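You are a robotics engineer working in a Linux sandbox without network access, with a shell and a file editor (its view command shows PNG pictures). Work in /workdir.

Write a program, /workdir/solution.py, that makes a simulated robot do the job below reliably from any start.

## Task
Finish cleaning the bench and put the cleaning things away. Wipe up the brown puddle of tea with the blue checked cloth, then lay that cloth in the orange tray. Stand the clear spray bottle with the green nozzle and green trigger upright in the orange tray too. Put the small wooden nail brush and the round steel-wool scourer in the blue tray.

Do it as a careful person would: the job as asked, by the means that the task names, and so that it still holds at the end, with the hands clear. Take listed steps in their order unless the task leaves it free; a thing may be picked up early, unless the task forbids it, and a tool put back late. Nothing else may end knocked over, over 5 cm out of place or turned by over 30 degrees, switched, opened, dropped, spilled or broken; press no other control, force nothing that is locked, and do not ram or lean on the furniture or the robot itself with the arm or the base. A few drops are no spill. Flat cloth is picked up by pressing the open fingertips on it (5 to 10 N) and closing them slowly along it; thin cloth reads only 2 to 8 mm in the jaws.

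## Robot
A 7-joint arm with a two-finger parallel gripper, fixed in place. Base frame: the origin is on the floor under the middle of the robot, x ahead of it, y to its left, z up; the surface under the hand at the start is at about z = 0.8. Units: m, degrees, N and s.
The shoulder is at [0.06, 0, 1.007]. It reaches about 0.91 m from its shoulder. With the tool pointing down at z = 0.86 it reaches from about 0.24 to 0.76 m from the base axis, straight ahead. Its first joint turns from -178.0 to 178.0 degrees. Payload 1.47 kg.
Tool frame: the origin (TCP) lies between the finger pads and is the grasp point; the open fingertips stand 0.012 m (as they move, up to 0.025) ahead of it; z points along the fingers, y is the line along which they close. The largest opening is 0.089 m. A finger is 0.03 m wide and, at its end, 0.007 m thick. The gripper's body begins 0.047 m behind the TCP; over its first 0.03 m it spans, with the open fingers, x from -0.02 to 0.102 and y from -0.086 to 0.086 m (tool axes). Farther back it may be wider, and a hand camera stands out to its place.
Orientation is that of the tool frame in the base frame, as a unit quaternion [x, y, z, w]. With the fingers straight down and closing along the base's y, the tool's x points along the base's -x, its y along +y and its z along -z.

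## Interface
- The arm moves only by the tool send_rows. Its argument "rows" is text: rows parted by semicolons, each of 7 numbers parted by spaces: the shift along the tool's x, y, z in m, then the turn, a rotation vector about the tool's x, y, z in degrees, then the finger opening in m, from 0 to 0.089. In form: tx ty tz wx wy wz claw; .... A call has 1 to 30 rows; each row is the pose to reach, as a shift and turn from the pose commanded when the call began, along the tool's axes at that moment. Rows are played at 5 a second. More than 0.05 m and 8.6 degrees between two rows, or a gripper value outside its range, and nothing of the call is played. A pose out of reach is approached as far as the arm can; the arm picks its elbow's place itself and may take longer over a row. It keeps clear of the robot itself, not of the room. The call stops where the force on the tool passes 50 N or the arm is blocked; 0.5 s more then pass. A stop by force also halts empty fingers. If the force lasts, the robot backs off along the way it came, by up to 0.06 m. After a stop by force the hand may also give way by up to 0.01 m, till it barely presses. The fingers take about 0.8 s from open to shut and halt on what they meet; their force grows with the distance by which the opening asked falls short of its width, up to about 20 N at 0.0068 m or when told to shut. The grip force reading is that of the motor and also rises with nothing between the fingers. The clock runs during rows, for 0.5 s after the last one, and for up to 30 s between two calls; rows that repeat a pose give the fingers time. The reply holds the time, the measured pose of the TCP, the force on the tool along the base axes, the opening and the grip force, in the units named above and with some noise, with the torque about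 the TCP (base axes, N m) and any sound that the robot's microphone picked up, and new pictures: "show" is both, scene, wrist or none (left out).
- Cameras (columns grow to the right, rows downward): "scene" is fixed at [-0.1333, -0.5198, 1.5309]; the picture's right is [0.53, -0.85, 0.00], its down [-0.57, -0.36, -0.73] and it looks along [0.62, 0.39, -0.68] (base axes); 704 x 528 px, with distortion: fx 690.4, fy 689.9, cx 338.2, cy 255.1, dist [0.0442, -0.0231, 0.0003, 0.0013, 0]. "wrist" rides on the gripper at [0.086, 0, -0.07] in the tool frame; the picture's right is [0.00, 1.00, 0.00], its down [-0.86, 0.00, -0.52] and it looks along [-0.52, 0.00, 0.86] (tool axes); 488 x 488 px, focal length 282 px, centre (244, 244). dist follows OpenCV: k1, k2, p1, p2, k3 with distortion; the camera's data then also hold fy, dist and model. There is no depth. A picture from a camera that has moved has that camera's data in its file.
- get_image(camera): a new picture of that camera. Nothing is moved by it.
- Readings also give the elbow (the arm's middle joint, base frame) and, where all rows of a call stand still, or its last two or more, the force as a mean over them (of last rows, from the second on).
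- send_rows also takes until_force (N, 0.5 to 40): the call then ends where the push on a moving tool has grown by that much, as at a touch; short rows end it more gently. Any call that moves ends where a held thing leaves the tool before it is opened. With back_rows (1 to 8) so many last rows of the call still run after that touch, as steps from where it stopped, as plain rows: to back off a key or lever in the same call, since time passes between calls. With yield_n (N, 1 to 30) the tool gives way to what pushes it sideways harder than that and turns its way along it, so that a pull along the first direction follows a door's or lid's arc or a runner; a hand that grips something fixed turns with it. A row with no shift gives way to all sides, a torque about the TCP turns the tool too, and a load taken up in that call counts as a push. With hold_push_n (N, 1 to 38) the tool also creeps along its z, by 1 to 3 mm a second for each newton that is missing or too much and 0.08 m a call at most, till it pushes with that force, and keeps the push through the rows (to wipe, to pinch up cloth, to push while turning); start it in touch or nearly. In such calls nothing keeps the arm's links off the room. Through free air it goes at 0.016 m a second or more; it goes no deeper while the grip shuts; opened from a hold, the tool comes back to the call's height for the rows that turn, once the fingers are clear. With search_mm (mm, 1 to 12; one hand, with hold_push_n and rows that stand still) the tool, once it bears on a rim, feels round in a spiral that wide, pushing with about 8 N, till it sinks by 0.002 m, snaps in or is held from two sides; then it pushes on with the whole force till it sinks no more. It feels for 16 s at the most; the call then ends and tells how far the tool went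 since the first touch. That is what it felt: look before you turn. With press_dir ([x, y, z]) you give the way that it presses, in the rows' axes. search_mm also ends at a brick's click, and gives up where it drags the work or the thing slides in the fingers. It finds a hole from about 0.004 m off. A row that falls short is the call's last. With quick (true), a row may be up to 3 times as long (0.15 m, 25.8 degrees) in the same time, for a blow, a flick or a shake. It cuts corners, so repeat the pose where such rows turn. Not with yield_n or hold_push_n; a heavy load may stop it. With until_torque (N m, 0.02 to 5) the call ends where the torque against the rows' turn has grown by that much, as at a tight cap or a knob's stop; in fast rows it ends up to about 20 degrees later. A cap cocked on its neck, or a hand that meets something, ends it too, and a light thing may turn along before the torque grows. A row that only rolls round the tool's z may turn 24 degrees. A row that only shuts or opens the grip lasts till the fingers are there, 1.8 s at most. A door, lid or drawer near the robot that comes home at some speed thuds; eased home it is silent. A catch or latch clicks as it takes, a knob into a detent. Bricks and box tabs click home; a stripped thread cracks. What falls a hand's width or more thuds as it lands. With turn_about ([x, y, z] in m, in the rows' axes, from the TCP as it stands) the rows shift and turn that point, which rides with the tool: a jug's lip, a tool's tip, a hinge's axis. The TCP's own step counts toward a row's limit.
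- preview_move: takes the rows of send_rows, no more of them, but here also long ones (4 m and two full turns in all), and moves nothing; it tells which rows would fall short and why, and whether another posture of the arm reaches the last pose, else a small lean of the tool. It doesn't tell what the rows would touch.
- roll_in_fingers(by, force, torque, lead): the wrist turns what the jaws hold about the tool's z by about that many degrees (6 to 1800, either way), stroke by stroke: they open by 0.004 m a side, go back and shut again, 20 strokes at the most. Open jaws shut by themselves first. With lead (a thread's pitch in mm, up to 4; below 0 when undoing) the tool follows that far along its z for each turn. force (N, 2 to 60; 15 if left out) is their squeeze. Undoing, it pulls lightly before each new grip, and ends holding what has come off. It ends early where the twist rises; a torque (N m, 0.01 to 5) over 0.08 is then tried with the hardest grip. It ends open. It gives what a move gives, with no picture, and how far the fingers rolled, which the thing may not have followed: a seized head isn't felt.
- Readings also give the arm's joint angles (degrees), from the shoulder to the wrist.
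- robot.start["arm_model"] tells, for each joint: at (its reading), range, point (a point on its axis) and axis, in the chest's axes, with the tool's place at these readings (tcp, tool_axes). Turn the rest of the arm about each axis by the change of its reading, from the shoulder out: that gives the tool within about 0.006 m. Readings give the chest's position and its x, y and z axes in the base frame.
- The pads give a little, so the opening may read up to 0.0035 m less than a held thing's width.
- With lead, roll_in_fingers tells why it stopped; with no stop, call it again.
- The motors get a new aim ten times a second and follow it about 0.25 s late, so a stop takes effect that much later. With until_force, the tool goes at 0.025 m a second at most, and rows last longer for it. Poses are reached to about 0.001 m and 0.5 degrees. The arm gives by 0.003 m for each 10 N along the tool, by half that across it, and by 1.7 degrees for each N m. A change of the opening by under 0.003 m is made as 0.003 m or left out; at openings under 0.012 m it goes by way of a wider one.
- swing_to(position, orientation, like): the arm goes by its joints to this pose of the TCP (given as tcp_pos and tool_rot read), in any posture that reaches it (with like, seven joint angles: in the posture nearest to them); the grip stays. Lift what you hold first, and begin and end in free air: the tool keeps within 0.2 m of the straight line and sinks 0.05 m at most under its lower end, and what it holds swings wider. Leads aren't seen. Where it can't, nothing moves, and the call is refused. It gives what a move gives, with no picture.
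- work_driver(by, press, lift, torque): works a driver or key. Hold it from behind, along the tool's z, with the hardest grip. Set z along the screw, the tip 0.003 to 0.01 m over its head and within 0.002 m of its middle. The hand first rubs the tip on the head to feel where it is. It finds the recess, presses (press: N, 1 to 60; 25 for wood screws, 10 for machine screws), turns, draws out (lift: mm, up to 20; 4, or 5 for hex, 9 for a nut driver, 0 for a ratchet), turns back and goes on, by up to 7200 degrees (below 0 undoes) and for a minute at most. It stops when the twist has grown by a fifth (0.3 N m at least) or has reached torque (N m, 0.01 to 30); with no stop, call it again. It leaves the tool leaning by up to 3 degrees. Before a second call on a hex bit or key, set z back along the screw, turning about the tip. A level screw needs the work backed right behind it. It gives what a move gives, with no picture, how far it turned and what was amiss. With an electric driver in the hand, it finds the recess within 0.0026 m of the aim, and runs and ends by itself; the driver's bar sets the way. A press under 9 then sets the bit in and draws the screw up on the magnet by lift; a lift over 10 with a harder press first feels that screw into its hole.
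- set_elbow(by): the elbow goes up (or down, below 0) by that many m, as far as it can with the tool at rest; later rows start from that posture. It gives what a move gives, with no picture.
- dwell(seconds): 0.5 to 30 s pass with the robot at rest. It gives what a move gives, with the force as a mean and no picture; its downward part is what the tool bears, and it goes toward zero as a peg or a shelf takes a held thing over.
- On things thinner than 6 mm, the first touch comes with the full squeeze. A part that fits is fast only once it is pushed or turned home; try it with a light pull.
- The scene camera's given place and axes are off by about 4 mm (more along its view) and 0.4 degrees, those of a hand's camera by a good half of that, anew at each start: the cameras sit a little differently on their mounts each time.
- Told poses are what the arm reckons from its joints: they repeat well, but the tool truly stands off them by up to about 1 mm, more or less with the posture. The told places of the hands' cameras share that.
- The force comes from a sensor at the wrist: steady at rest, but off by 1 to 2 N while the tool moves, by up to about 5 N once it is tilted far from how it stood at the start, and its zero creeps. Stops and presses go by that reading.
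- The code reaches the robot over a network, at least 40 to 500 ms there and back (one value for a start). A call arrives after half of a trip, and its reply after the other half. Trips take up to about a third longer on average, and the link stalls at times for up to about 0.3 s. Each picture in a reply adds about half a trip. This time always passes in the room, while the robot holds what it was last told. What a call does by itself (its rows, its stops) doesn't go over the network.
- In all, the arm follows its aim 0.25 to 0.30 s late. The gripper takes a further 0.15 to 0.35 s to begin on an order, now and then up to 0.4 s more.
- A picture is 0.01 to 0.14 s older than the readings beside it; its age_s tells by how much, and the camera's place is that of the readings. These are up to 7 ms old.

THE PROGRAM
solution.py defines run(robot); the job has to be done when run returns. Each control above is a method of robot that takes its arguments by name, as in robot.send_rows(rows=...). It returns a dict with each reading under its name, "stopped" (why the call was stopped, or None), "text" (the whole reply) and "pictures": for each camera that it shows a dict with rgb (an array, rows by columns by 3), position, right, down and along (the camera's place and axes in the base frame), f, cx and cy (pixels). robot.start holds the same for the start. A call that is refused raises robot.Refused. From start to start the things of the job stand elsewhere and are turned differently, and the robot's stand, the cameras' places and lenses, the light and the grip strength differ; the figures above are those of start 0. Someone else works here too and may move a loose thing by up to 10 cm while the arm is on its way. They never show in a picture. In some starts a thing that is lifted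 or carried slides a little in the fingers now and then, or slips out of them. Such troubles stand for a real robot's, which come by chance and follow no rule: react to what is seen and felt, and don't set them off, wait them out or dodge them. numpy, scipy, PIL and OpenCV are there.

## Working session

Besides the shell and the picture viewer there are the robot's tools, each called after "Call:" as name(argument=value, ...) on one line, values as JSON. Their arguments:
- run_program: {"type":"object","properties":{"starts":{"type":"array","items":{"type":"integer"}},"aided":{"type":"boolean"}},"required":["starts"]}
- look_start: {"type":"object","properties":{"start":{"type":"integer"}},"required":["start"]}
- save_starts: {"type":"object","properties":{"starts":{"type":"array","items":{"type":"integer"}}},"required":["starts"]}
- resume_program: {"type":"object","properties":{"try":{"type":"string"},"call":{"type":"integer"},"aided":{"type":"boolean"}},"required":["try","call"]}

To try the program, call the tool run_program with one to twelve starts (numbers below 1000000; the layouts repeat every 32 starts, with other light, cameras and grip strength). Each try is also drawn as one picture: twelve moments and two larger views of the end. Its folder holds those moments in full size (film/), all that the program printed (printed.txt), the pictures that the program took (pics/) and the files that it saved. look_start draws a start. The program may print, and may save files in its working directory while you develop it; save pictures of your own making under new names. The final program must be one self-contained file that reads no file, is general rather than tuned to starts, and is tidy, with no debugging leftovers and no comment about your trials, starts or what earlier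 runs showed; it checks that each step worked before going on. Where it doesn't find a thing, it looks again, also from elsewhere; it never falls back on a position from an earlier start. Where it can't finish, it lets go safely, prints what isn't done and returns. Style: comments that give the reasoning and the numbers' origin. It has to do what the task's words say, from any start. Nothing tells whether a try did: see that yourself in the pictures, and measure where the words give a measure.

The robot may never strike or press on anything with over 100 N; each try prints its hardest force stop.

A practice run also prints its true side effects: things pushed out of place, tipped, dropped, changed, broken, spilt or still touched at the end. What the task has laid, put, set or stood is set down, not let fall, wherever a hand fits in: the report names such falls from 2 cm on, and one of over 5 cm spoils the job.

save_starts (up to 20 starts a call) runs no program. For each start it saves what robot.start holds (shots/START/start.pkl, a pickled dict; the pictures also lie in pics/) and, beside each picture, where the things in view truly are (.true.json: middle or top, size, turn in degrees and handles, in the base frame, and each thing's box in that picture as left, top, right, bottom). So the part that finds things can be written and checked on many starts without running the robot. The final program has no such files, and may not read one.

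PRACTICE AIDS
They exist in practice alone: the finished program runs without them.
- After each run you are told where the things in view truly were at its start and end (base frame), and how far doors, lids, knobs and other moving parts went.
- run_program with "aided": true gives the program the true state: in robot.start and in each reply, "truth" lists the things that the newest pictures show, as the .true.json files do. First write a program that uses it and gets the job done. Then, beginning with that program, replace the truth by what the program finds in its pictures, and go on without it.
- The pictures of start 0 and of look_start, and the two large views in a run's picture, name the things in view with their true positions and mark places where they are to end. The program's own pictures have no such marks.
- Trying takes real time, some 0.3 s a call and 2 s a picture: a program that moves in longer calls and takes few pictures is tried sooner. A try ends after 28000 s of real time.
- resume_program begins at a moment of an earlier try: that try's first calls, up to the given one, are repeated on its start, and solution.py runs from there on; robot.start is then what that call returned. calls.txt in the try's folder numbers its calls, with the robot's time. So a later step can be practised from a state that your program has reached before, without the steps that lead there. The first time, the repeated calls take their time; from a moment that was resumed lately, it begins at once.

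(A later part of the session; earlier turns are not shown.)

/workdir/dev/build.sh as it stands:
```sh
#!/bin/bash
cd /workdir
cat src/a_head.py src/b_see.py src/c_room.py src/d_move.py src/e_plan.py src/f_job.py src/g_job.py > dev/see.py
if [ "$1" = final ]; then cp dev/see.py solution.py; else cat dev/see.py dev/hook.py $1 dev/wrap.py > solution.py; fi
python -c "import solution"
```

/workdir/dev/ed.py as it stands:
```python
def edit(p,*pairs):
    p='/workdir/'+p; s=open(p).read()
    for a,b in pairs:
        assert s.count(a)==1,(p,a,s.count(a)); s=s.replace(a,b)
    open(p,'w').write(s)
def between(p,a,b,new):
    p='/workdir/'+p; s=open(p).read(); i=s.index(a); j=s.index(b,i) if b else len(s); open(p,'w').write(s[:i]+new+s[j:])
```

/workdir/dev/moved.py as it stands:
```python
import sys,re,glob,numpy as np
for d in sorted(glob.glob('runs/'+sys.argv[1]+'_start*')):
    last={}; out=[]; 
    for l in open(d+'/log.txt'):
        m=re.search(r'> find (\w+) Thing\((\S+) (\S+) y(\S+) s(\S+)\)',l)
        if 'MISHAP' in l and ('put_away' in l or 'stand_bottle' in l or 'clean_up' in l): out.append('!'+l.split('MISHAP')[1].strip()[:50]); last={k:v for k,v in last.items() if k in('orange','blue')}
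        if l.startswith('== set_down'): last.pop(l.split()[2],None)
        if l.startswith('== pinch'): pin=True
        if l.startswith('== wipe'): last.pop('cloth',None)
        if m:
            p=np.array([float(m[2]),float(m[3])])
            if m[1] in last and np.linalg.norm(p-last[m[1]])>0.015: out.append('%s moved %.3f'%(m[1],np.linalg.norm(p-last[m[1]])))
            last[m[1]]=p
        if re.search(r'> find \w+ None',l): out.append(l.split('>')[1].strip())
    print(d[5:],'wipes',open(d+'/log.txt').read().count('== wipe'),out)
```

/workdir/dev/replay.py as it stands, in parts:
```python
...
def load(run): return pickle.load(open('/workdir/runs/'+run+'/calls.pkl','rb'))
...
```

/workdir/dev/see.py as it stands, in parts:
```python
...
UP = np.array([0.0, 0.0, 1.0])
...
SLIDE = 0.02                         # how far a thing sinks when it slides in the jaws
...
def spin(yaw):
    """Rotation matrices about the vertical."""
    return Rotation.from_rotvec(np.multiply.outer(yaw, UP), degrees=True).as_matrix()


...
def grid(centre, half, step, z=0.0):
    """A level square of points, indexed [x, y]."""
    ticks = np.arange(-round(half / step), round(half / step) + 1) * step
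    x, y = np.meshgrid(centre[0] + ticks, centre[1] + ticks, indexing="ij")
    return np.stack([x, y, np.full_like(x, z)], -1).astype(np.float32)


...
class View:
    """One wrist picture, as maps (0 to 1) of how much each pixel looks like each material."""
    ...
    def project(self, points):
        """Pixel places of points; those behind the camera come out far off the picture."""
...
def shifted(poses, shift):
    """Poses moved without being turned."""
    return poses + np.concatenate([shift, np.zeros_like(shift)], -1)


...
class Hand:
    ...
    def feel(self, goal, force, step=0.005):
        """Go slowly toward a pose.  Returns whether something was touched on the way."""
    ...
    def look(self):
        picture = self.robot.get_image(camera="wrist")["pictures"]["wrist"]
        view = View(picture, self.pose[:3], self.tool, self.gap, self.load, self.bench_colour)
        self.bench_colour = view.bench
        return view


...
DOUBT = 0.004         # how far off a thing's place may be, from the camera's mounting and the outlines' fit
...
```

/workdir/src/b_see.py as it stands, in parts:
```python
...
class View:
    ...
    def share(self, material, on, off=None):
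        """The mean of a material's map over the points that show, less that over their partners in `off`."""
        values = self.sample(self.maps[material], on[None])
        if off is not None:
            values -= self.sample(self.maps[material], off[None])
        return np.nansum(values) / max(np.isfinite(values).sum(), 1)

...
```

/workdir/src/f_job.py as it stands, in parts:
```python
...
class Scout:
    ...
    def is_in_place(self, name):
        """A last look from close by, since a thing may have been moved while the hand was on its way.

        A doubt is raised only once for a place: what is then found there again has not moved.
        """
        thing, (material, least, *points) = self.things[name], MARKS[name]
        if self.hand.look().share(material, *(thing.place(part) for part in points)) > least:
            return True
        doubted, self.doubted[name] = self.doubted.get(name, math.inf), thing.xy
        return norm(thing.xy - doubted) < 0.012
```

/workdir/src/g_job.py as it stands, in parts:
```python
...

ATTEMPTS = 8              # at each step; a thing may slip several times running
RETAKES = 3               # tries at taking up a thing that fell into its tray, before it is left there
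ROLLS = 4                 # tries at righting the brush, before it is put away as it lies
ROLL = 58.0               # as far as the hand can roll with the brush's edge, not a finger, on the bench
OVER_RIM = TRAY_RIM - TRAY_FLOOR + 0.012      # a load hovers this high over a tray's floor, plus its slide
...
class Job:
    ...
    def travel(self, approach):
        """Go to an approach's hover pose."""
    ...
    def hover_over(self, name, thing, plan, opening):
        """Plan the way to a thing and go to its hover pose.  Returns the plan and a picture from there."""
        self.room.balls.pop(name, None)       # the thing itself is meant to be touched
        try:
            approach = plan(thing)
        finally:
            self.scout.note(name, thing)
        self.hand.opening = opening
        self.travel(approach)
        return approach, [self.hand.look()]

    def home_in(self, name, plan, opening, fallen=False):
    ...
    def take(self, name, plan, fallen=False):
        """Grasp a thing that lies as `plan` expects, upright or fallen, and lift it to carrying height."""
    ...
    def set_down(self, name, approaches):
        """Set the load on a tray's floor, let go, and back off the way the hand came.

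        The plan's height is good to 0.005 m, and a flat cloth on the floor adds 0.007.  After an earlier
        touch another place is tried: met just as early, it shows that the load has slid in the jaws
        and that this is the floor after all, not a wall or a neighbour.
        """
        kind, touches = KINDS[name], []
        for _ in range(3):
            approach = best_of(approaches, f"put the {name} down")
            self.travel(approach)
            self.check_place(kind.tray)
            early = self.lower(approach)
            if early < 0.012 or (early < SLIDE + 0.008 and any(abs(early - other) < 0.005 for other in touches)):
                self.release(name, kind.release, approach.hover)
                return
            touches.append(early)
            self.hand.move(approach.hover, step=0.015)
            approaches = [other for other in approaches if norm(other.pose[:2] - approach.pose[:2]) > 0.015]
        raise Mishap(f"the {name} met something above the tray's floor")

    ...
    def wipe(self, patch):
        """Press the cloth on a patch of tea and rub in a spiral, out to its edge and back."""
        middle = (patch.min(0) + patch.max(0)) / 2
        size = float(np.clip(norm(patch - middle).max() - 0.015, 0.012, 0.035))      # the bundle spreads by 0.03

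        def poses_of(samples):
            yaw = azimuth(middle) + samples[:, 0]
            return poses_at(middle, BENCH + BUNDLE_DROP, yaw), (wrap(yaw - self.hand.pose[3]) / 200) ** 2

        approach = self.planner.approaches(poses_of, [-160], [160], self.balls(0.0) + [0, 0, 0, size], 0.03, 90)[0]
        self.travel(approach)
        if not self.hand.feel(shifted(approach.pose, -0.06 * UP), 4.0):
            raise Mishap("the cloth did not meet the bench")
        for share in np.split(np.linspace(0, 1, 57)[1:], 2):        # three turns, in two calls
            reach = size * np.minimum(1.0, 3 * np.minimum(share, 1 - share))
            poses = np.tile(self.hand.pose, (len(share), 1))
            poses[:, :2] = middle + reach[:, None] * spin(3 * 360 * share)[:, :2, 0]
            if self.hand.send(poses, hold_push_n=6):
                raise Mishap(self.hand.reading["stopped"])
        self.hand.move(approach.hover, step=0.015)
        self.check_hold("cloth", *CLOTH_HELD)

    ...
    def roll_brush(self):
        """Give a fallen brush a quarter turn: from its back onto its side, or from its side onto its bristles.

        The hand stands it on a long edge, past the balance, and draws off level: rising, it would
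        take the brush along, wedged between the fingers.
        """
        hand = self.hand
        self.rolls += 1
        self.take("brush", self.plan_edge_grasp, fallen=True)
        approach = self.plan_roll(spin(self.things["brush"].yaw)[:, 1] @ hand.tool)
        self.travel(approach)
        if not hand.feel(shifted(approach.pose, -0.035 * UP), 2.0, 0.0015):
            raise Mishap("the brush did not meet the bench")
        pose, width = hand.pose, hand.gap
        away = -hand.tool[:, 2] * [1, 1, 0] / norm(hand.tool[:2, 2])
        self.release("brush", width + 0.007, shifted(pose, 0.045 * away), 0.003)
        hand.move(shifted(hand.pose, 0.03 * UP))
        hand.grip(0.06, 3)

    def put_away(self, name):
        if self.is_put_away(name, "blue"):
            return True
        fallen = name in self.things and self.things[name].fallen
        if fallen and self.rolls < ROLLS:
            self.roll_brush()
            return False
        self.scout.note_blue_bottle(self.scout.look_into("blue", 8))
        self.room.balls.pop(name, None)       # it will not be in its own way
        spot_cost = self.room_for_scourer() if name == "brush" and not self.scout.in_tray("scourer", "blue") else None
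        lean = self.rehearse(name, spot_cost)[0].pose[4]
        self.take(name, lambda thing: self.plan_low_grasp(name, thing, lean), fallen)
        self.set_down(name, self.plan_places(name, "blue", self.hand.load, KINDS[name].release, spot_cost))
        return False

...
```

```bash
cd /workdir; cat > /tmp/e.py <<'E'
import sys; sys.path.insert(0,'dev')
from ed import edit, between
edit('src/g_job.py',
('''        The plan's height is good to 0.005 m, and a flat cloth on the floor adds 0.007.  After an earlier
        touch another place is tried: met just as early, it shows that the load has slid in the jaws
        and that this is the floor after all, not a wall or a neighbour.
''','''        The plan's height is good to 0.005 m, and a flat cloth on the floor adds 0.007.  A touch that is
        early by no more than a slide in the jaws is the floor too, since rims and neighbours stand higher.
        Only the bottle might be on a fold of cloth, and topple: it must meet a second place just as early.
'''),
('''            if early < 0.012 or (early < SLIDE + 0.008 and any(abs(early - other) < 0.005 for other in touches)):
''','''            level = name != "bottle" or any(abs(early - other) < 0.005 for other in touches)
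            if early < 0.012 or (early < SLIDE + 0.008 and level):
'''),
('''ATTEMPTS = 8              # at each step; a thing may slip several times running
''','''ATTEMPTS = 14             # at each step: a slip can cost three, as an upturned brush takes two rolls
'''),
('''ROLLS = 4                 # tries at righting the brush, before it is put away as it lies
''','''ROLLS = 8                 # quarter turns given to a fallen brush, before it is put away as it lies
'''),
('''        hand = self.hand
        self.rolls += 1
''','''        hand = self.hand
'''),
('''        pose, width = hand.pose, hand.gap
''','''        self.rolls += 1
        pose, width = hand.pose, hand.gap
'''),
('''            self.roll_brush()
            return False
''','''            self.roll_brush()
            return False
        if fallen:
            print("The nail brush could not be righted, and is put away as it lies.")
'''))
edit('src/f_job.py',
('''        if self.hand.look().share(material''','''        least /= 2 if thing.fallen else 1         # bristles give half the share that wood does
        if self.hand.look().share(material'''))
E
python /tmp/e.py && dev/build.sh; grep -n "rolls\|ROLLS" src/*.py
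```

```text
src/g_job.py:5:ATTEMPTS = 14             # at each step: a slip can cost three, as an upturned brush takes two rolls
src/g_job.py:7:ROLLS = 8                 # quarter turns given to a fallen brush, before it is put away as it lies
src/g_job.py:46:        self.rolls = 0            # how often the brush has been rolled over
src/g_job.py:355:        return self.scout.in_tray(name, tray) and not tries and not (thing.fallen and self.rolls < ROLLS)
src/g_job.py:405:        self.rolls += 1
src/g_job.py:416:        if fallen and self.rolls < ROLLS:
```

```bash
cd /workdir; cat > /tmp/e.py <<'E'
import sys; sys.path.insert(0,'dev')
from ed import edit, between
edit('src/g_job.py',
('''ROLLS = 8                 # quarter turns given to a fallen brush, before it is put away as it lies
''','''ROLLS = 8                 # tries at a quarter turn of a fallen brush, before it is put away as it lies
'''),
('''        self.rolls += 1
        pose, width = hand.pose, hand.gap
''','''        pose, width = hand.pose, hand.gap
'''),
('''        hand = self.hand
        self.take("brush", self.plan_edge''','''        hand = self.hand
        self.rolls += 1
        self.take("brush", self.plan_edge'''),
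('''# how often the brush has been rolled over''','''# tries at righting the brush so far'''))
E
python /tmp/e.py && dev/build.sh; python dev/moved.py 029
```

```text
029_start160 wipes 1 ['!put_away brush the fingers met something on their ']
029_start161 wipes 1 ['!put_away brush the brush is no longer where it was']
029_start162 wipes 1 []
029_start164 wipes 1 []
029_start165 wipes 1 []
029_start166 wipes 1 []
029_start169 wipes 1 ['!put_away brush the brush is no longer where it was', '!put_away brush stopped in row 23: the held thing l', '!put_away brush stopped in row 5: the held thing le', '!put_away brush the brush is no longer where it was', 'brush moved 0.183', 'brush moved 0.096', '!put_away brush the brush is no longer where it was', '!put_away brush stopped in row 4: the held thing le']
029_start170 wipes 1 []
```

Call:
run_program(starts=[169,171,173,176,177,178,179,180])

```text
start 169: the program ran to its end; ended at 459 s after 230 calls; force stops 0; side effects: none; picture: runs/030_start169/film.png
truly, at the start (base frame, m): checked cloth middle [0.367, -0.279, 0.803], its own corners [[0.434, -0.341, 0.805], [0.437, -0.337, 0.806], [0.419, -0.339, 0.809], [0.418, -0.334, 0.808]], 26% lying open; tray top [0.346, 0.165, 0.804], turned 42.0 degrees; green-topped spray bottle middle [0.35, -0.46, 0.907], turned -90.0 degrees; nail brush middle [0.517, -0.3, 0.817], turned -84.0 degrees; tray top [0.76, -0.04, 0.804], turned -90.0 degrees; steel scourer middle [0.709, -0.435, 0.817], turned -7.0 degrees; green nozzle middle [0.35, -0.406, 1.064], turned to 0.0 degrees (shut 0.0, open 90.0); green trigger middle [0.35, -0.405, 1.028], turned to -0.0 degrees (shut 0.0, open 30.0); spray head middle [0.35, -0.458, 0.941], turned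 -90.0 degrees; spray head middle [0.771, 0.022, 0.945], turned -97.0 degrees; sponge middle [0.69, -0.26, 0.816]; blue nozzle middle [0.778, 0.073, 1.068], turned to 0.0 degrees (shut 0.0, open 90.0); plastic tray middle [0.346, 0.165, 0.826], turned 42.0 degrees
truly, at the end (base frame, m): checked cloth middle [0.349, 0.092, 0.819], its own corners [[0.301, 0.06, 0.806], [0.303, 0.056, 0.805], [0.315, 0.035, 0.816], [0.32, 0.039, 0.819]], 12% lying open; tray top [0.346, 0.165, 0.804], turned 42.0 degrees; green-topped spray bottle middle [0.28, 0.154, 0.911], turned 18.0 degrees; nail brush middle [0.794, -0.096, 0.821], turned 55.0 degrees; tray top [0.76, -0.04, 0.804], turned -90.0 degrees; steel scourer middle [0.726, -0.075, 0.821], turned 52.0 degrees; spray head middle [0.771, 0.022, 0.945], turned -97.0 degrees; blue nozzle middle [0.778, 0.073, 1.068], turned to 0.0 degrees (shut 0.0, open 90.0); blue trigger middle [0.778, 0.074, 1.032], turned to -0.0 degrees (shut 0.0, open 30.0); blue-topped spray bottle middle [0.771, 0.02, 0.911], turned -97.0 degrees; kitchen cleaner trigger middle [0.817, -0.336, 1.025], turned to -0.0 degrees (shut 0.0, open 20.0); soap dispenser pump middle [0.91, -0.25, 0.958], slid to -0.0 (shut 0.0, open 0.013); plastic tray middle [0.76, -0.04, 0.826], turned -90.0 degrees; measuring jug middle [0.725, 0.2, 0.872], turned 110.0 degrees
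truly, parts that move: green nozzle turns from 0 (shut) to 90 (open) degrees: 0 at the start, 0 to 0 on the way, 0 at the end; green trigger turns from 0 (shut) to 30 (open) degrees: -0 at the start, -0 to -0 on the way, -0 at the end; blue nozzle turns from 0 (shut) to 90 (open) degrees: 0 at the start, 0 to 0 on the way, 0 at the end; blue trigger turns from 0 (shut) to 30 (open) degrees: -0 at the start, -0 to -0 on the way, -0 at the end; right double base unit door turns from 0 (shut) to 108 (open) degrees: 0 at the start, 0 to 0 on the way, 0 at the end; left double base unit door turns from 0 (shut) to 108 (open) degrees: 0 at the start, 0 to 0 on the way, 0 at the end; kitchen cleaner trigger turns from 0 (shut) to 20 (open) degrees: -0 at the start, -0 to -0 on the way, -0 at the end; soap dispenser pump slides from 0 (shut) to 13 (open) mm: -0 at the start, -0 to -0 on the way, -0 at the end
While trying to put the scourer in the blue tray: stopped in row 14: the held thing left the tool; the commanded pose is now the measured one
All done.

start 171: the program ran to its end; ended at 385 s after 203 calls; force stops 0; side effects: none; picture: runs/030_start171/film.png
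truly, at the start (base frame, m): checked cloth middle [0.417, -0.229, 0.803], its own corners [[0.484, -0.291, 0.805], [0.487, -0.287, 0.806], [0.469, -0.289, 0.809], [0.468, -0.284, 0.808]], 26% lying open; tray top [0.368, 0.281, 0.804], turned 83.0 degrees; green-topped spray bottle middle [0.4, -0.41, 0.907], turned -90.0 degrees; nail brush middle [0.644, -0.097, 0.817], turned -58.0 degrees; tray top [0.81, 0.01, 0.804], turned -90.0 degrees; steel scourer middle [0.594, -0.537, 0.817], turned -33.0 degrees; plastic tray middle [0.368, 0.281, 0.826], turned 83.0 degrees; green trigger middle [0.4, -0.356, 1.028], turned to -0.0 degrees (shut 0.0, open 30.0); green nozzle middle [0.4, -0.356, 1.064], turned to 0.0 degrees (shut 0.0, open 90.0); spray head middle [0.4, -0.408, 0.941], turned -90.0 degrees; checked cloth middle [0.364, 0.336, 0.807], its own corners [[0.305, 0.405, 0.809], [0.302, 0.401, 0.81], [0.32, 0.402, 0.813], [0.32, 0.396, 0.813]], 26% lying open; spray head middle [0.821, 0.072, 0.945], turned -97.0 degrees; blue nozzle middle [0.828, 0.123, 1.068], turned to 0.0 degrees (shut 0.0, open 90.0); blue trigger middle [0.828, 0.124, 1.032], turned to -0.0 degrees (shut 0.0, open 30.0); blue-topped spray bottle middle [0.821, 0.069, 0.911], turned -97.0 degrees
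truly, at the end (base frame, m): checked cloth middle [0.408, 0.233, 0.819], its own corners [[0.398, 0.31, 0.814], [0.396, 0.31, 0.815], [0.417, 0.307, 0.821], [0.418, 0.302, 0.824]], 14% lying open; tray top [0.368, 0.281, 0.804], turned 83.0 degrees; green-topped spray bottle middle [0.315, 0.254, 0.911], turned 15.0 degrees; nail brush middle [0.836, -0.032, 0.821], turned 48.0 degrees; tray top [0.81, 0.01, 0.804], turned -90.0 degrees; steel scourer middle [0.768, -0.009, 0.821], turned -9.0 degrees; spray head middle [0.821, 0.072, 0.945], turned -97.0 degrees; blue nozzle middle [0.828, 0.123, 1.068], turned to 0.0 degrees (shut 0.0, open 90.0); blue trigger middle [0.828, 0.124, 1.032], turned to -0.0 degrees (shut 0.0, open 30.0); blue-topped spray bottle middle [0.821, 0.069, 0.911], turned -97.0 degrees; kitchen cleaner trigger middle [0.867, -0.286, 1.025], turned to -0.0 degrees (shut 0.0, open 20.0); plastic tray middle [0.81, 0.01, 0.826], turned -90.0 degrees; soap dispenser pump middle [0.96, -0.2, 0.958], slid to -0.0 (shut 0.0, open 0.013); measuring jug middle [0.775, 0.25, 0.872], turned 110.0 degrees
truly, parts that move: green trigger turns from 0 (shut) to 30 (open) degrees: -0 at the start, -0 to -0 on the way, -0 at the end; green nozzle turns from 0 (shut) to 90 (open) degrees: 0 at the start, 0 to 0 on the way, 0 at the end; blue nozzle turns from 0 (shut) to 90 (open) degrees: 0 at the start, 0 to 0 on the way, 0 at the end; blue trigger turns from 0 (shut) to 30 (open) degrees: -0 at the start, -0 to -0 on the way, -0 at the end; kitchen cleaner trigger turns from 0 (shut) to 20 (open) degrees: -0 at the start, -0 to -0 on the way, -0 at the end; soap dispenser pump slides from 0 (shut) to 13 (open) mm: -0 at the start, -0 to -0 on the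 way, -0 at the end
All done.

start 173: the program ran to its end; ended at 391 s after 205 calls; force stops 0; side effects: none; picture: runs/030_start173/film.png
truly, at the start (base frame, m): checked cloth middle [0.367, -0.179, 0.803], its own corners [[0.434, -0.241, 0.805], [0.437, -0.237, 0.806], [0.419, -0.239, 0.809], [0.418, -0.234, 0.808]], 26% lying open; tray top [0.378, 0.289, 0.804], turned -24.0 degrees; green-topped spray bottle middle [0.35, -0.36, 0.907], turned -90.0 degrees; nail brush middle [0.589, -0.076, 0.817], turned -115.0 degrees; tray top [0.76, 0.06, 0.804], turned -90.0 degrees; steel scourer middle [0.723, -0.321, 0.817], turned -164.0 degrees; green nozzle middle [0.35, -0.306, 1.064], turned to 0.0 degrees (shut 0.0, open 90.0); green trigger middle [0.35, -0.305, 1.028], turned to -0.0 degrees (shut 0.0, open 30.0); spray head middle [0.35, -0.358, 0.941], turned -90.0 degrees; sponge middle [0.69, -0.16, 0.816]; kitchen cleaner trigger middle [0.817, -0.236, 1.025], turned to -0.0 degrees (shut 0.0, open 20.0); scrubbing brush middle [0.707, -0.469, 0.842], turned -10.0 degrees
truly, at the end (base frame, m): checked cloth middle [0.316, 0.264, 0.821], its own corners [[0.387, 0.234, 0.815], [0.385, 0.238, 0.814], [0.386, 0.237, 0.83], [0.381, 0.238, 0.831]], 13% lying open; green-topped spray bottle middle [0.357, 0.355, 0.911], turned 42.0 degrees; nail brush middle [0.791, 0.021, 0.821], turned 47.0 degrees; tray top [0.76, 0.06, 0.804], turned -90.0 degrees; steel scourer middle [0.719, 0.044, 0.821], turned -159.0 degrees; spray head middle [0.771, 0.122, 0.945], turned -97.0 degrees; blue nozzle middle [0.778, 0.173, 1.068], turned to 0.0 degrees (shut 0.0, open 90.0); blue trigger middle [0.778, 0.174, 1.032],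 turned to -0.0 degrees (shut 0.0, open 30.0); blue-topped spray bottle middle [0.771, 0.12, 0.911], turned -97.0 degrees; plastic tray middle [0.76, 0.06, 0.826], turned -90.0 degrees; soap dispenser pump middle [0.91, -0.15, 0.958], slid to -0.0 (shut 0.0, open 0.013); measuring jug middle [0.725, 0.3, 0.872], turned 110.0 degrees; green nozzle middle [0.317, 0.319, 1.068], turned to 0.0 degrees (shut 0.0, open 90.0)
truly, parts that move: green nozzle turns from 0 (shut) to 90 (open) degrees: 0 at the start, 0 to 0 on the way, 0 at the end; green trigger turns from 0 (shut) to 30 (open) degrees: -0 at the start, -0 to -0 on the way, -0 at the end; kitchen cleaner trigger turns from 0 (shut) to 20 (open) degrees: -0 at the start, -0 to -0 on the way, -0 at the end; blue nozzle turns from 0 (shut) to 90 (open) degrees: 0 at the start, 0 to 0 on the way, 0 at the end; blue trigger turns from 0 (shut) to 30 (open) degrees: -0 at the start, -0 to -0 on the way, -0 at the end; soap dispenser pump slides from 0 (shut) to 13 (open) mm: -0 at the start, -0 to -0 on the way, -0 at the end
All done.

start 176: the program ran to its end; ended at 400 s after 205 calls; force stops 0; side effects: none; picture: runs/030_start176/film.png
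truly, at the start (base frame, m): checked cloth middle [0.367, -0.229, 0.803], its own corners [[0.434, -0.291, 0.805], [0.437, -0.287, 0.806], [0.419, -0.289, 0.809], [0.418, -0.284, 0.808]], 26% lying open; tray top [0.362, 0.241, 0.804], turned 138.0 degrees; green-topped spray bottle middle [0.35, -0.41, 0.907], turned -90.0 degrees; nail brush middle [0.552, -0.372, 0.817], turned -125.0 degrees; tray top [0.76, 0.01, 0.804], turned -90.0 degrees; steel scourer middle [0.513, -0.497, 0.817], turned -113.0 degrees; green trigger middle [0.35, -0.355, 1.028], turned to -0.0 degrees (shut 0.0, open 30.0); spray head middle [0.35, -0.408, 0.941], turned -90.0 degrees; spray head middle [0.771, 0.072, 0.945], turned -97.0 degrees
truly, at the end (base frame, m): checked cloth middle [0.439, 0.248, 0.82], its own corners [[0.378, 0.296, 0.818], [0.376, 0.291, 0.82], [0.391, 0.302, 0.821], [0.396, 0.3, 0.825]], 13% lying open; tray top [0.362, 0.241, 0.804], turned 138.0 degrees; green-topped spray bottle middle [0.376, 0.177, 0.911], turned 22.0 degrees; nail brush middle [0.793, -0.039, 0.821], turned 54.0 degrees; tray top [0.76, 0.01, 0.804], turned -90.0 degrees; steel scourer middle [0.727, -0.025, 0.821], turned -67.0 degrees; spray head middle [0.771, 0.072, 0.945], turned -97.0 degrees; blue nozzle middle [0.778, 0.123, 1.068], turned to 0.0 degrees (shut 0.0, open 90.0); blue trigger middle [0.778, 0.124, 1.032], turned to -0.0 degrees (shut 0.0, open 30.0); blue-topped spray bottle middle [0.771, 0.07, 0.911], turned -97.0 degrees; kitchen cleaner trigger middle [0.817, -0.286, 1.025], turned to -0.0 degrees (shut 0.0, open 20.0); spray head middle [0.374, 0.176, 0.945], turned 22.0 degrees; green nozzle middle [0.326, 0.157, 1.068], turned to 0.0 degrees (shut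 0.0, open 90.0); green trigger middle [0.325, 0.156, 1.032], turned to -0.0 degrees (shut 0.0, open 30.0); soap dispenser pump middle [0.91, -0.2, 0.958], slid to -0.0 (shut 0.0, open 0.013); plastic tray middle [0.76, 0.01, 0.826], turned -90.0 degrees
truly, parts that move: green trigger turns from 0 (shut) to 30 (open) degrees: -0 at the start, -0 to -0 on the way, -0 at the end; green nozzle turns from 0 (shut) to 90 (open) degrees: 0 at the start, 0 to 0 on the way, 0 at the end; blue nozzle turns from 0 (shut) to 90 (open) degrees: 0 at the start, 0 to 0 on the way, 0 at the end; blue trigger turns from 0 (shut) to 30 (open) degrees: -0 at the start, -0 to -0 on the way, -0 at the end; kitchen cleaner trigger turns from 0 (shut) to 20 (open) degrees: -0 at the start, -0 to -0 on the way, -0 at the end; soap dispenser pump slides from 0 (shut) to 13 (open) mm: -0 at the start, -0 to -0 on the way, -0 at the end
All done.

start 177: the program ran to its end; ended at 432 s after 203 calls; force stops 0; side effects: none; picture: runs/030_start177/film.png
truly, at the start (base frame, m): checked cloth middle [0.317, -0.179, 0.803], its own corners [[0.384, -0.241, 0.805], [0.387, -0.237, 0.806], [0.369, -0.239, 0.809], [0.368, -0.234, 0.808]], 26% lying open; tray top [0.326, 0.272, 0.804], turned 25.0 degrees; green-topped spray bottle middle [0.3, -0.36, 0.907], turned -90.0 degrees; nail brush middle [0.581, -0.274, 0.817], turned 137.0 degrees; tray top [0.71, 0.06, 0.804], turned -90.0 degrees; steel scourer middle [0.514, -0.147, 0.817], turned -3.0 degrees; green nozzle middle [0.3, -0.306, 1.064], turned to 0.0 degrees (shut 0.0, open 90.0); green trigger middle [0.3, -0.305, 1.028], turned to -0.0 degrees (shut 0.0, open 30.0); spray head middle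 [0.3, -0.358, 0.941], turned -90.0 degrees; kitchen cleaner trigger middle [0.767, -0.236, 1.025], turned to -0.0 degrees (shut 0.0, open 20.0); sponge middle [0.64, -0.16, 0.816]
truly, at the end (base frame, m): checked cloth middle [0.261, 0.299, 0.819], its own corners [[0.337, 0.313, 0.81], [0.334, 0.317, 0.811], [0.335, 0.306, 0.828], [0.33, 0.305, 0.828]], 12% lying open; tray top [0.326, 0.272, 0.804], turned 25.0 degrees; green-topped spray bottle middle [0.291, 0.209, 0.911], turned 1.0 degrees; nail brush middle [0.746, 0.012, 0.821], turned -121.0 degrees; tray top [0.71, 0.06, 0.804], turned -90.0 degrees; steel scourer middle [0.674, 0.031, 0.821], turned 54.0 degrees; spray head middle [0.721, 0.122, 0.945], turned -97.0 degrees; blue nozzle middle [0.728, 0.173, 1.068], turned to 0.0 degrees (shut 0.0, open 90.0); blue trigger middle [0.728, 0.174, 1.032], turned to -0.0 degrees (shut 0.0, open 30.0); blue-topped spray bottle middle [0.721, 0.119, 0.911], turned -97.0 degrees; kitchen cleaner trigger middle [0.767, -0.236, 1.025], turned to -0.0 degrees (shut 0.0, open 20.0); spray head middle [0.288, 0.209, 0.945], turned 1.0 degrees; green nozzle middle [0.237, 0.208, 1.068], turned to 0.0 degrees (shut 0.0, open 90.0); soap dispenser pump middle [0.86, -0.15, 0.958], slid to -0.0 (shut 0.0, open 0.013); plastic tray middle [0.71, 0.06, 0.826], turned -90.0 degrees; green trigger middle [0.236, 0.208, 1.032], turned to -0.0 degrees (shut 0.0, open 30.0)
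truly, parts that move: green nozzle turns from 0 (shut) to 90 (open) degrees: 0 at the start, 0 to 0 on the way, 0 at the end; green trigger turns from 0 (shut) to 30 (open) degrees: -0 at the start, -0 to -0 on the way, -0 at the end; kitchen cleaner trigger turns from 0 (shut) to 20 (open) degrees: -0 at the start, -0 to -0 on the way, -0 at the end; blue nozzle turns from 0 (shut) to 90 (open) degrees: 0 at the start, 0 to 0 on the way, 0 at the end; blue trigger turns from 0 (shut) to 30 (open) degrees: -0 at the start, -0 to -0 on the way, -0 at the end; right double base unit door turns from 0 (shut) to 108 (open) degrees: 0 at the start, 0 to 0 on the way, 0 at the end; left double base unit door turns from 0 (shut) to 108 (open) degrees: 0 at the start, 0 to 0 on the way, 0 at the end; soap dispenser pump slides from 0 (shut) to 13 (open) mm: -0 at the start, -0 to -0 on the way, -0 at the end
All done.

start 178: the program ran to its end; ended at 407 s after 202 calls; force stops 0; side effects: none; picture: runs/030_start178/film.png
truly, at the start (base frame, m): checked cloth middle [0.367, -0.229, 0.803], its own corners [[0.434, -0.291, 0.805], [0.437, -0.287, 0.806], [0.419, -0.289, 0.809], [0.418, -0.284, 0.808]], 26% lying open; tray top [0.376, 0.166, 0.804], turned -4.0 degrees; green-topped spray bottle middle [0.35, -0.41, 0.907], turned -90.0 degrees; nail brush middle [0.553, -0.226, 0.817], turned -61.0 degrees; tray top [0.76, 0.01, 0.804], turned -90.0 degrees; steel scourer middle [0.623, -0.35, 0.817], turned 56.0 degrees; green nozzle middle [0.35, -0.356, 1.064], turned to 0.0 degrees (shut 0.0, open 90.0); green trigger middle [0.35, -0.355, 1.028], turned to -0.0 degrees (shut 0.0, open 30.0); spray head middle [0.35, -0.408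, 0.941], turned -90.0 degrees; sponge middle [0.69, -0.21, 0.816]; scrubbing brush middle [0.707, -0.52, 0.842], turned -10.0 degrees; kitchen cleaner trigger middle [0.817, -0.286, 1.025], turned to -0.0 degrees (shut 0.0, open 20.0)
truly, at the end (base frame, m): checked cloth middle [0.326, 0.115, 0.821], its own corners [[0.407, 0.119, 0.816], [0.405, 0.124, 0.815], [0.401, 0.107, 0.83], [0.395, 0.108, 0.83]], 13% lying open; tray top [0.376, 0.166, 0.804], turned -4.0 degrees; green-topped spray bottle middle [0.33, 0.217, 0.911], turned 17.0 degrees; nail brush middle [0.793, -0.034, 0.821], turned 57.0 degrees; tray top [0.76, 0.01, 0.804], turned -90.0 degrees; steel scourer middle [0.721, -0.018, 0.821], turned 105.0 degrees; spray head middle [0.771, 0.072, 0.945], turned -97.0 degrees; blue nozzle middle [0.778, 0.123, 1.068], turned to 0.0 degrees (shut 0.0, open 90.0); blue trigger middle [0.778, 0.124, 1.032], turned to -0.0 degrees (shut 0.0, open 30.0); blue-topped spray bottle middle [0.771, 0.069, 0.911], turned -97.0 degrees; kitchen cleaner trigger middle [0.817, -0.286, 1.025], turned to -0.0 degrees (shut 0.0, open 20.0); spray head middle [0.327, 0.217, 0.945], turned 17.0 degrees; plastic tray middle [0.76, 0.01, 0.826], turned -90.0 degrees; soap dispenser pump middle [0.91, -0.2, 0.958], slid to -0.0 (shut 0.0, open 0.013); green nozzle middle [0.278, 0.202, 1.068], turned to 0.0 degrees (shut 0.0, open 90.0); measuring jug middle [0.725, 0.25, 0.872], turned 110.0 degrees
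truly, parts that move: green nozzle turns from 0 (shut) to 90 (open) degrees: 0 at the start, 0 to 0 on the way, 0 at the end; green trigger turns from 0 (shut) to 30 (open) degrees: -0 at the start, -0 to -0 on the way, -0 at the end; kitchen cleaner trigger turns from 0 (shut) to 20 (open) degrees: -0 at the start, -0 to -0 on the way, -0 at the end; blue nozzle turns from 0 (shut) to 90 (open) degrees: 0 at the start, 0 to 0 on the way, 0 at the end; blue trigger turns from 0 (shut) to 30 (open) degrees: -0 at the start, -0 to -0 on the way, -0 at the end; right double base unit door turns from 0 (shut) to 108 (open) degrees: 0 at the start, 0 to 0 on the way, 0 at the end; left double base unit door turns from 0 (shut) to 108 (open) degrees: 0 at the start, 0 to 0 on the way, 0 at the end; soap dispenser pump slides from 0 (shut) to 13 (open) mm: -0 at the start, -0 to -0 on the way, -0 at the end
All done.

start 179: the program ran to its end; ended at 435 s after 203 calls; force stops 0; side effects: none; picture: runs/030_start179/film.png
truly, at the start (base frame, m): checked cloth middle [0.417, -0.179, 0.803], its own corners [[0.484, -0.241, 0.805], [0.487, -0.237, 0.806], [0.469, -0.239, 0.809], [0.468, -0.234, 0.808]], 26% lying open; tray top [0.43, 0.323, 0.804], turned -89.0 degrees; green-topped spray bottle middle [0.4, -0.36, 0.907], turned -90.0 degrees; nail brush middle [0.497, -0.302, 0.817], turned 83.0 degrees; tray top [0.81, 0.06, 0.804], turned -90.0 degrees; steel scourer middle [0.629, -0.079, 0.817], turned -59.0 degrees; checked cloth middle [0.441, 0.269, 0.807], its own corners [[0.508, 0.208, 0.809], [0.511, 0.212, 0.81], [0.494, 0.209, 0.813], [0.492, 0.214, 0.813]], 26% lying open; plastic tray middle [0.43, 0.323, 0.826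], turned -89.0 degrees
truly, at the end (base frame, m): checked cloth middle [0.486, 0.371, 0.817], its own corners [[0.467, 0.315, 0.813], [0.472, 0.314, 0.81], [0.486, 0.306, 0.826], [0.484, 0.312, 0.829]], 11% lying open; tray top [0.43, 0.323, 0.804], turned -89.0 degrees; green-topped spray bottle middle [0.394, 0.386, 0.911], turned -24.0 degrees; nail brush middle [0.829, -0.011, 0.821], turned -139.0 degrees; tray top [0.81, 0.06, 0.804], turned -90.0 degrees; steel scourer middle [0.773, 0.043, 0.821], turned -58.0 degrees; spray head middle [0.821, 0.122, 0.945], turned -97.0 degrees; blue nozzle middle [0.828, 0.173, 1.068], turned to 0.0 degrees (shut 0.0, open 90.0); blue trigger middle [0.828, 0.174, 1.032], turned to -0.0 degrees (shut 0.0, open 30.0); blue-topped spray bottle middle [0.821, 0.119, 0.911], turned -97.0 degrees; plastic tray middle [0.81, 0.06, 0.826], turned -90.0 degrees; soap dispenser pump middle [0.96, -0.15, 0.958], slid to -0.0 (shut 0.0, open 0.013)
truly, parts that move: green nozzle turns from 0 (shut) to 90 (open) degrees: 0 at the start, 0 to 0 on the way, 0 at the end; green trigger turns from 0 (shut) to 30 (open) degrees: -0 at the start, -0 to -0 on the way, -0 at the end; blue nozzle turns from 0 (shut) to 90 (open) degrees: 0 at the start, 0 to 0 on the way, 0 at the end; blue trigger turns from 0 (shut) to 30 (open) degrees: -0 at the start, -0 to -0 on the way, -0 at the end; soap dispenser pump slides from 0 (shut) to 13 (open) mm: -0 at the start, -0 to -0 on the way, -0 at the end; kitchen cleaner trigger turns from 0 (shut) to 20 (open) degrees: -0 at the start, -0 to -0 on the way, -0 at the end
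All done.

start 180: the program ran to its end; ended at 384 s after 204 calls; force stops 0; side effects: none; picture: runs/030_start180/film.png
truly, at the start (base frame, m): checked cloth middle [0.367, -0.229, 0.803], its own corners [[0.434, -0.291, 0.805], [0.437, -0.287, 0.806], [0.419, -0.289, 0.809], [0.418, -0.284, 0.808]], 26% lying open; tray top [0.409, 0.248, 0.804], turned -75.0 degrees; green-topped spray bottle middle [0.35, -0.41, 0.907], turned -90.0 degrees; nail brush middle [0.518, -0.097, 0.817], turned 24.0 degrees; tray top [0.76, 0.01, 0.804], turned -90.0 degrees; steel scourer middle [0.707, -0.394, 0.817], turned 69.0 degrees; green nozzle middle [0.35, -0.356, 1.064], turned to 0.0 degrees (shut 0.0, open 90.0); green trigger middle [0.35, -0.355, 1.028], turned to -0.0 degrees (shut 0.0, open 30.0); spray head middle [0.35, -0.408, 0.941], turned -90.0 degrees; checked cloth middle [0.433, 0.198, 0.807], its own corners [[0.513, 0.156, 0.809], [0.515, 0.16, 0.81], [0.498, 0.153, 0.813], [0.496, 0.158, 0.813]], 27% lying open; spray head middle [0.771, 0.072, 0.945], turned -97.0 degrees; plastic tray middle [0.409, 0.248, 0.826], turned -75.0 degrees; blue nozzle middle [0.778, 0.123, 1.068], turned to 0.0 degrees (shut 0.0, open 90.0); sponge middle [0.69, -0.21, 0.816]; blue trigger middle [0.778, 0.124, 1.032], turned to -0.0 degrees (shut 0.0, open 30.0); blue-topped spray bottle middle [0.771, 0.069, 0.911], turned -97.0 degrees
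truly, at the end (base frame, m): checked cloth middle [0.448, 0.313, 0.818], its own corners [[0.502, 0.255, 0.805], [0.502, 0.259, 0.806], [0.494, 0.252, 0.824], [0.492, 0.256, 0.825]], 13% lying open; tray top [0.409, 0.248, 0.804], turned -75.0 degrees; green-topped spray bottle middle [0.363, 0.301, 0.911], turned 38.0 degrees; nail brush middle [0.798, -0.034, 0.821], turned 55.0 degrees; tray top [0.76, 0.01, 0.804], turned -90.0 degrees; steel scourer middle [0.727, -0.021, 0.821], turned 111.0 degrees; spray head middle [0.771, 0.072, 0.945], turned -97.0 degrees; blue nozzle middle [0.778, 0.123, 1.068], turned to 0.0 degrees (shut 0.0, open 90.0); blue trigger middle [0.778, 0.124, 1.032], turned to -0.0 degrees (shut 0.0, open 30.0); blue-topped spray bottle middle [0.771, 0.069, 0.911], turned -97.0 degrees; kitchen cleaner trigger middle [0.817, -0.286, 1.025], turned to -0.0 degrees (shut 0.0, open 20.0); soap dispenser pump middle [0.91, -0.2, 0.958], slid to -0.0 (shut 0.0, open 0.013); plastic tray middle [0.76, 0.01, 0.826], turned -90.0 degrees; measuring jug middle [0.725, 0.25, 0.872], turned 110.0 degrees
truly, parts that move: green nozzle turns from 0 (shut) to 90 (open) degrees: 0 at the start, 0 to 0 on the way, 0 at the end; green trigger turns from 0 (shut) to 30 (open) degrees: -0 at the start, -0 to -0 on the way, -0 at the end; blue nozzle turns from 0 (shut) to 90 (open) degrees: 0 at the start, 0 to 0 on the way, 0 at the end; blue trigger turns from 0 (shut) to 30 (open) degrees: -0 at the start, -0 to -0 on the way, -0 at the end; right double base unit door turns from 0 (shut) to 108 (open) degrees: 0 at the start, 0 to 0 on the way, 0 at the end; left double base unit door turns from 0 (shut) to 108 (open) degrees: 0 at the start,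 0 to 0 on the way, 0 at the end; top drawer slides from 0 (shut) to 475 (open) mm: 0 at the start, 0 to 0 on the way, 0 at the end; second drawer slides from 0 (shut) to 475 (open) mm: 0 at the start, 0 to 0 on the way, 0 at the end
All done.
```

```bash
cd /workdir; cat > /tmp/tea.py <<'E'
import sys,pickle,re,glob,numpy as np,cv2
sys.path.insert(0,'dev')
import see
from scipy.spatial.transform import Rotation
tiles=[]
for d in sorted(glob.glob('runs/'+sys.argv[1]+'_start*')):
    L=open(d+'/log.txt').read().split('\n'); C=pickle.load(open(d+'/calls.pkl','rb'))
    m=re.search(r'array\(\[\s*(\S+?)\s*,\s*(\S+?)\s*\]\)',next(l for l in L if 'find_tea' in l)); xy=(float(m[1]),float(m[2]))
    idx=[i for i,l in enumerate(L) if l.startswith('== clean_up')]
    col=[]
    ims=lambda a,b:[int(l.split()[0]) for l in L[a:b] if ' image ' in l]
    ft=[i for i,l in enumerate(L) if 'find_tea' in l]
    for c in (ims(ft[0],ft[1])[0], ims(idx[1],None)[0]):
        r=C[c][2]; p=r['pictures']['wrist']; rd=r['reading']
        v=see.View(p,np.array(rd['tcp_pos']),Rotation.from_quat(rd['tool_rot']).as_matrix(),rd['finger_gap'])
        g=see.grid(xy,0.09,0.001,0.8); im=cv2.remap(np.asarray(p['rgb']),v.project(g),None,cv2.INTER_CUBIC).astype(float)
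        med=np.median(im.reshape(-1,3),0); col.append(np.clip((im-med)*3.5+128,0,255).astype(np.uint8)[...,::-1])
    t=np.ascontiguousarray(np.vstack(col)); cv2.putText(t,d[-3:],(3,12),0,0.45,(0,0,255),1); tiles.append(t)
cv2.imwrite('view/m1.png',np.hstack(tiles))
E
python /tmp/tea.py 030
```

```text
(no output)
```

View /workdir/view/m1.png

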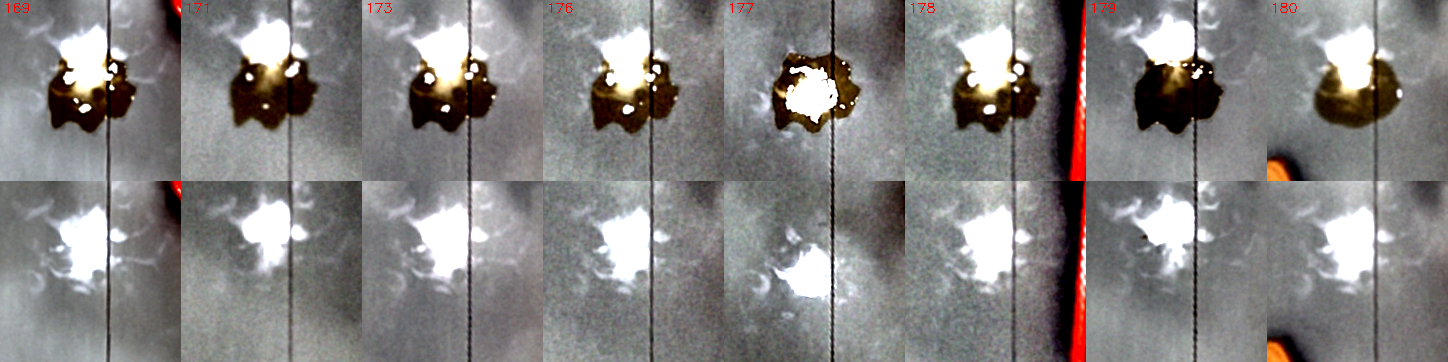

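```bash
cd /workdir; sed -e 's/for c in (ims(ft\[0\],ft\[1\])\[0\], ims(idx\[1\],None)\[0\]):/for c in (ims(ft[0],ft[1])[1], ims(ft[1],ft[2])[-1], ims(idx[1],None)[1]):/' /tmp/tea.py > /tmp/tea2.py; python /tmp/tea2.py 030
```

```text
(no output)
```

View /workdir/view/m1.png

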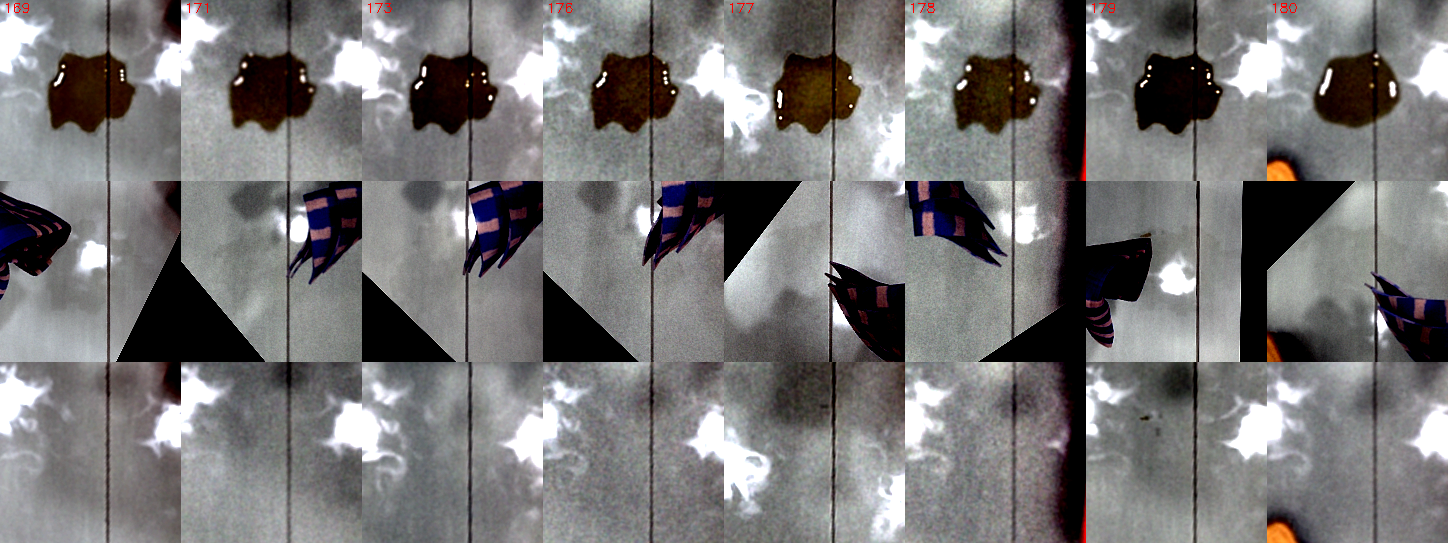

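```bash
cd /workdir; cat > /tmp/e.py <<'E'
import sys; sys.path.insert(0,'dev')
from ed import edit, between
edit('src/g_job.py',
('''        self.travel(approach)
        if not self.hand.feel(shifted(approach.pose, -0.06 * UP), 4.0):
''','''        size += np.clip(approach.clearance - DOUBT, 0.0, 0.012)      # it also trails behind: go wider if there is room
        self.travel(approach)
        if not self.hand.feel(shifted(approach.pose, -0.06 * UP), 4.0):
'''),
('''        for share in np.split(np.linspace(0, 1, 57)[1:], 2):        # three turns, in two calls
            reach = size * np.minimum(1.0, 3 * np.minimum(share, 1 - share))
            poses = np.tile(self.hand.pose, (len(share), 1))
            poses[:, :2] = middle + reach[:, None] * spin(3 * 360 * share)[:, :2, 0]
''','''        for turns in np.split(np.linspace(0, 4, 85)[1:], 3):         # one turn out, two round, one in; three calls
            reach = size * np.minimum(1.0, np.minimum(turns, 4 - turns))
            poses = np.tile(self.hand.pose, (len(turns), 1))
            poses[:, :2] = middle + reach[:, None] * spin(360 * turns)[:, :2, 0]
'''))
E
python /tmp/e.py && dev/build.sh && awk 'length>120 {print FILENAME":"FNR": "length}' src/*.py; for d in runs/030* runs/029* runs/028*; do grep -A1 "^== wipe" $d/log.txt | tail -1 | sed -e 's/.*cost/cost/' | tr '\n' ' '; done
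```

```text
cost 0.03 clear 0.039) 0.2s cost 0.00 clear 0.052) 0.2s cost 0.02 clear 0.041) 0.2s cost 0.12 clear 0.032) 0.2s cost 0.04 clear 0.034) 0.3s cost 0.30 clear 0.019) 0.3s cost 0.00 clear 0.050) 0.2s cost 0.07 clear 0.035) 0.3s cost 0.39 clear 0.020) 0.3s cost 0.20 clear 0.030) 0.3s cost 0.18 clear 0.028) 0.3s cost 0.28 clear 0.023) 0.3s cost 0.01 clear 0.041) 0.3s cost 0.22 clear 0.025) 0.3s cost 0.03 clear 0.039) 0.3s cost 0.00 clear 0.050) 0.3s cost 0.00 clear 0.049) 0.3s cost 0.09 clear 0.033) 0.2s cost 0.07 clear 0.034) 0.2s cost 0.75 clear 0.010) 0.2s cost 0.09 clear 0.029) 0.3s cost 1.22 clear 0.008) 0.2s cost 0.17 clear 0.023) 0.3s cost 0.04 clear 0.036) 0.2s 
```

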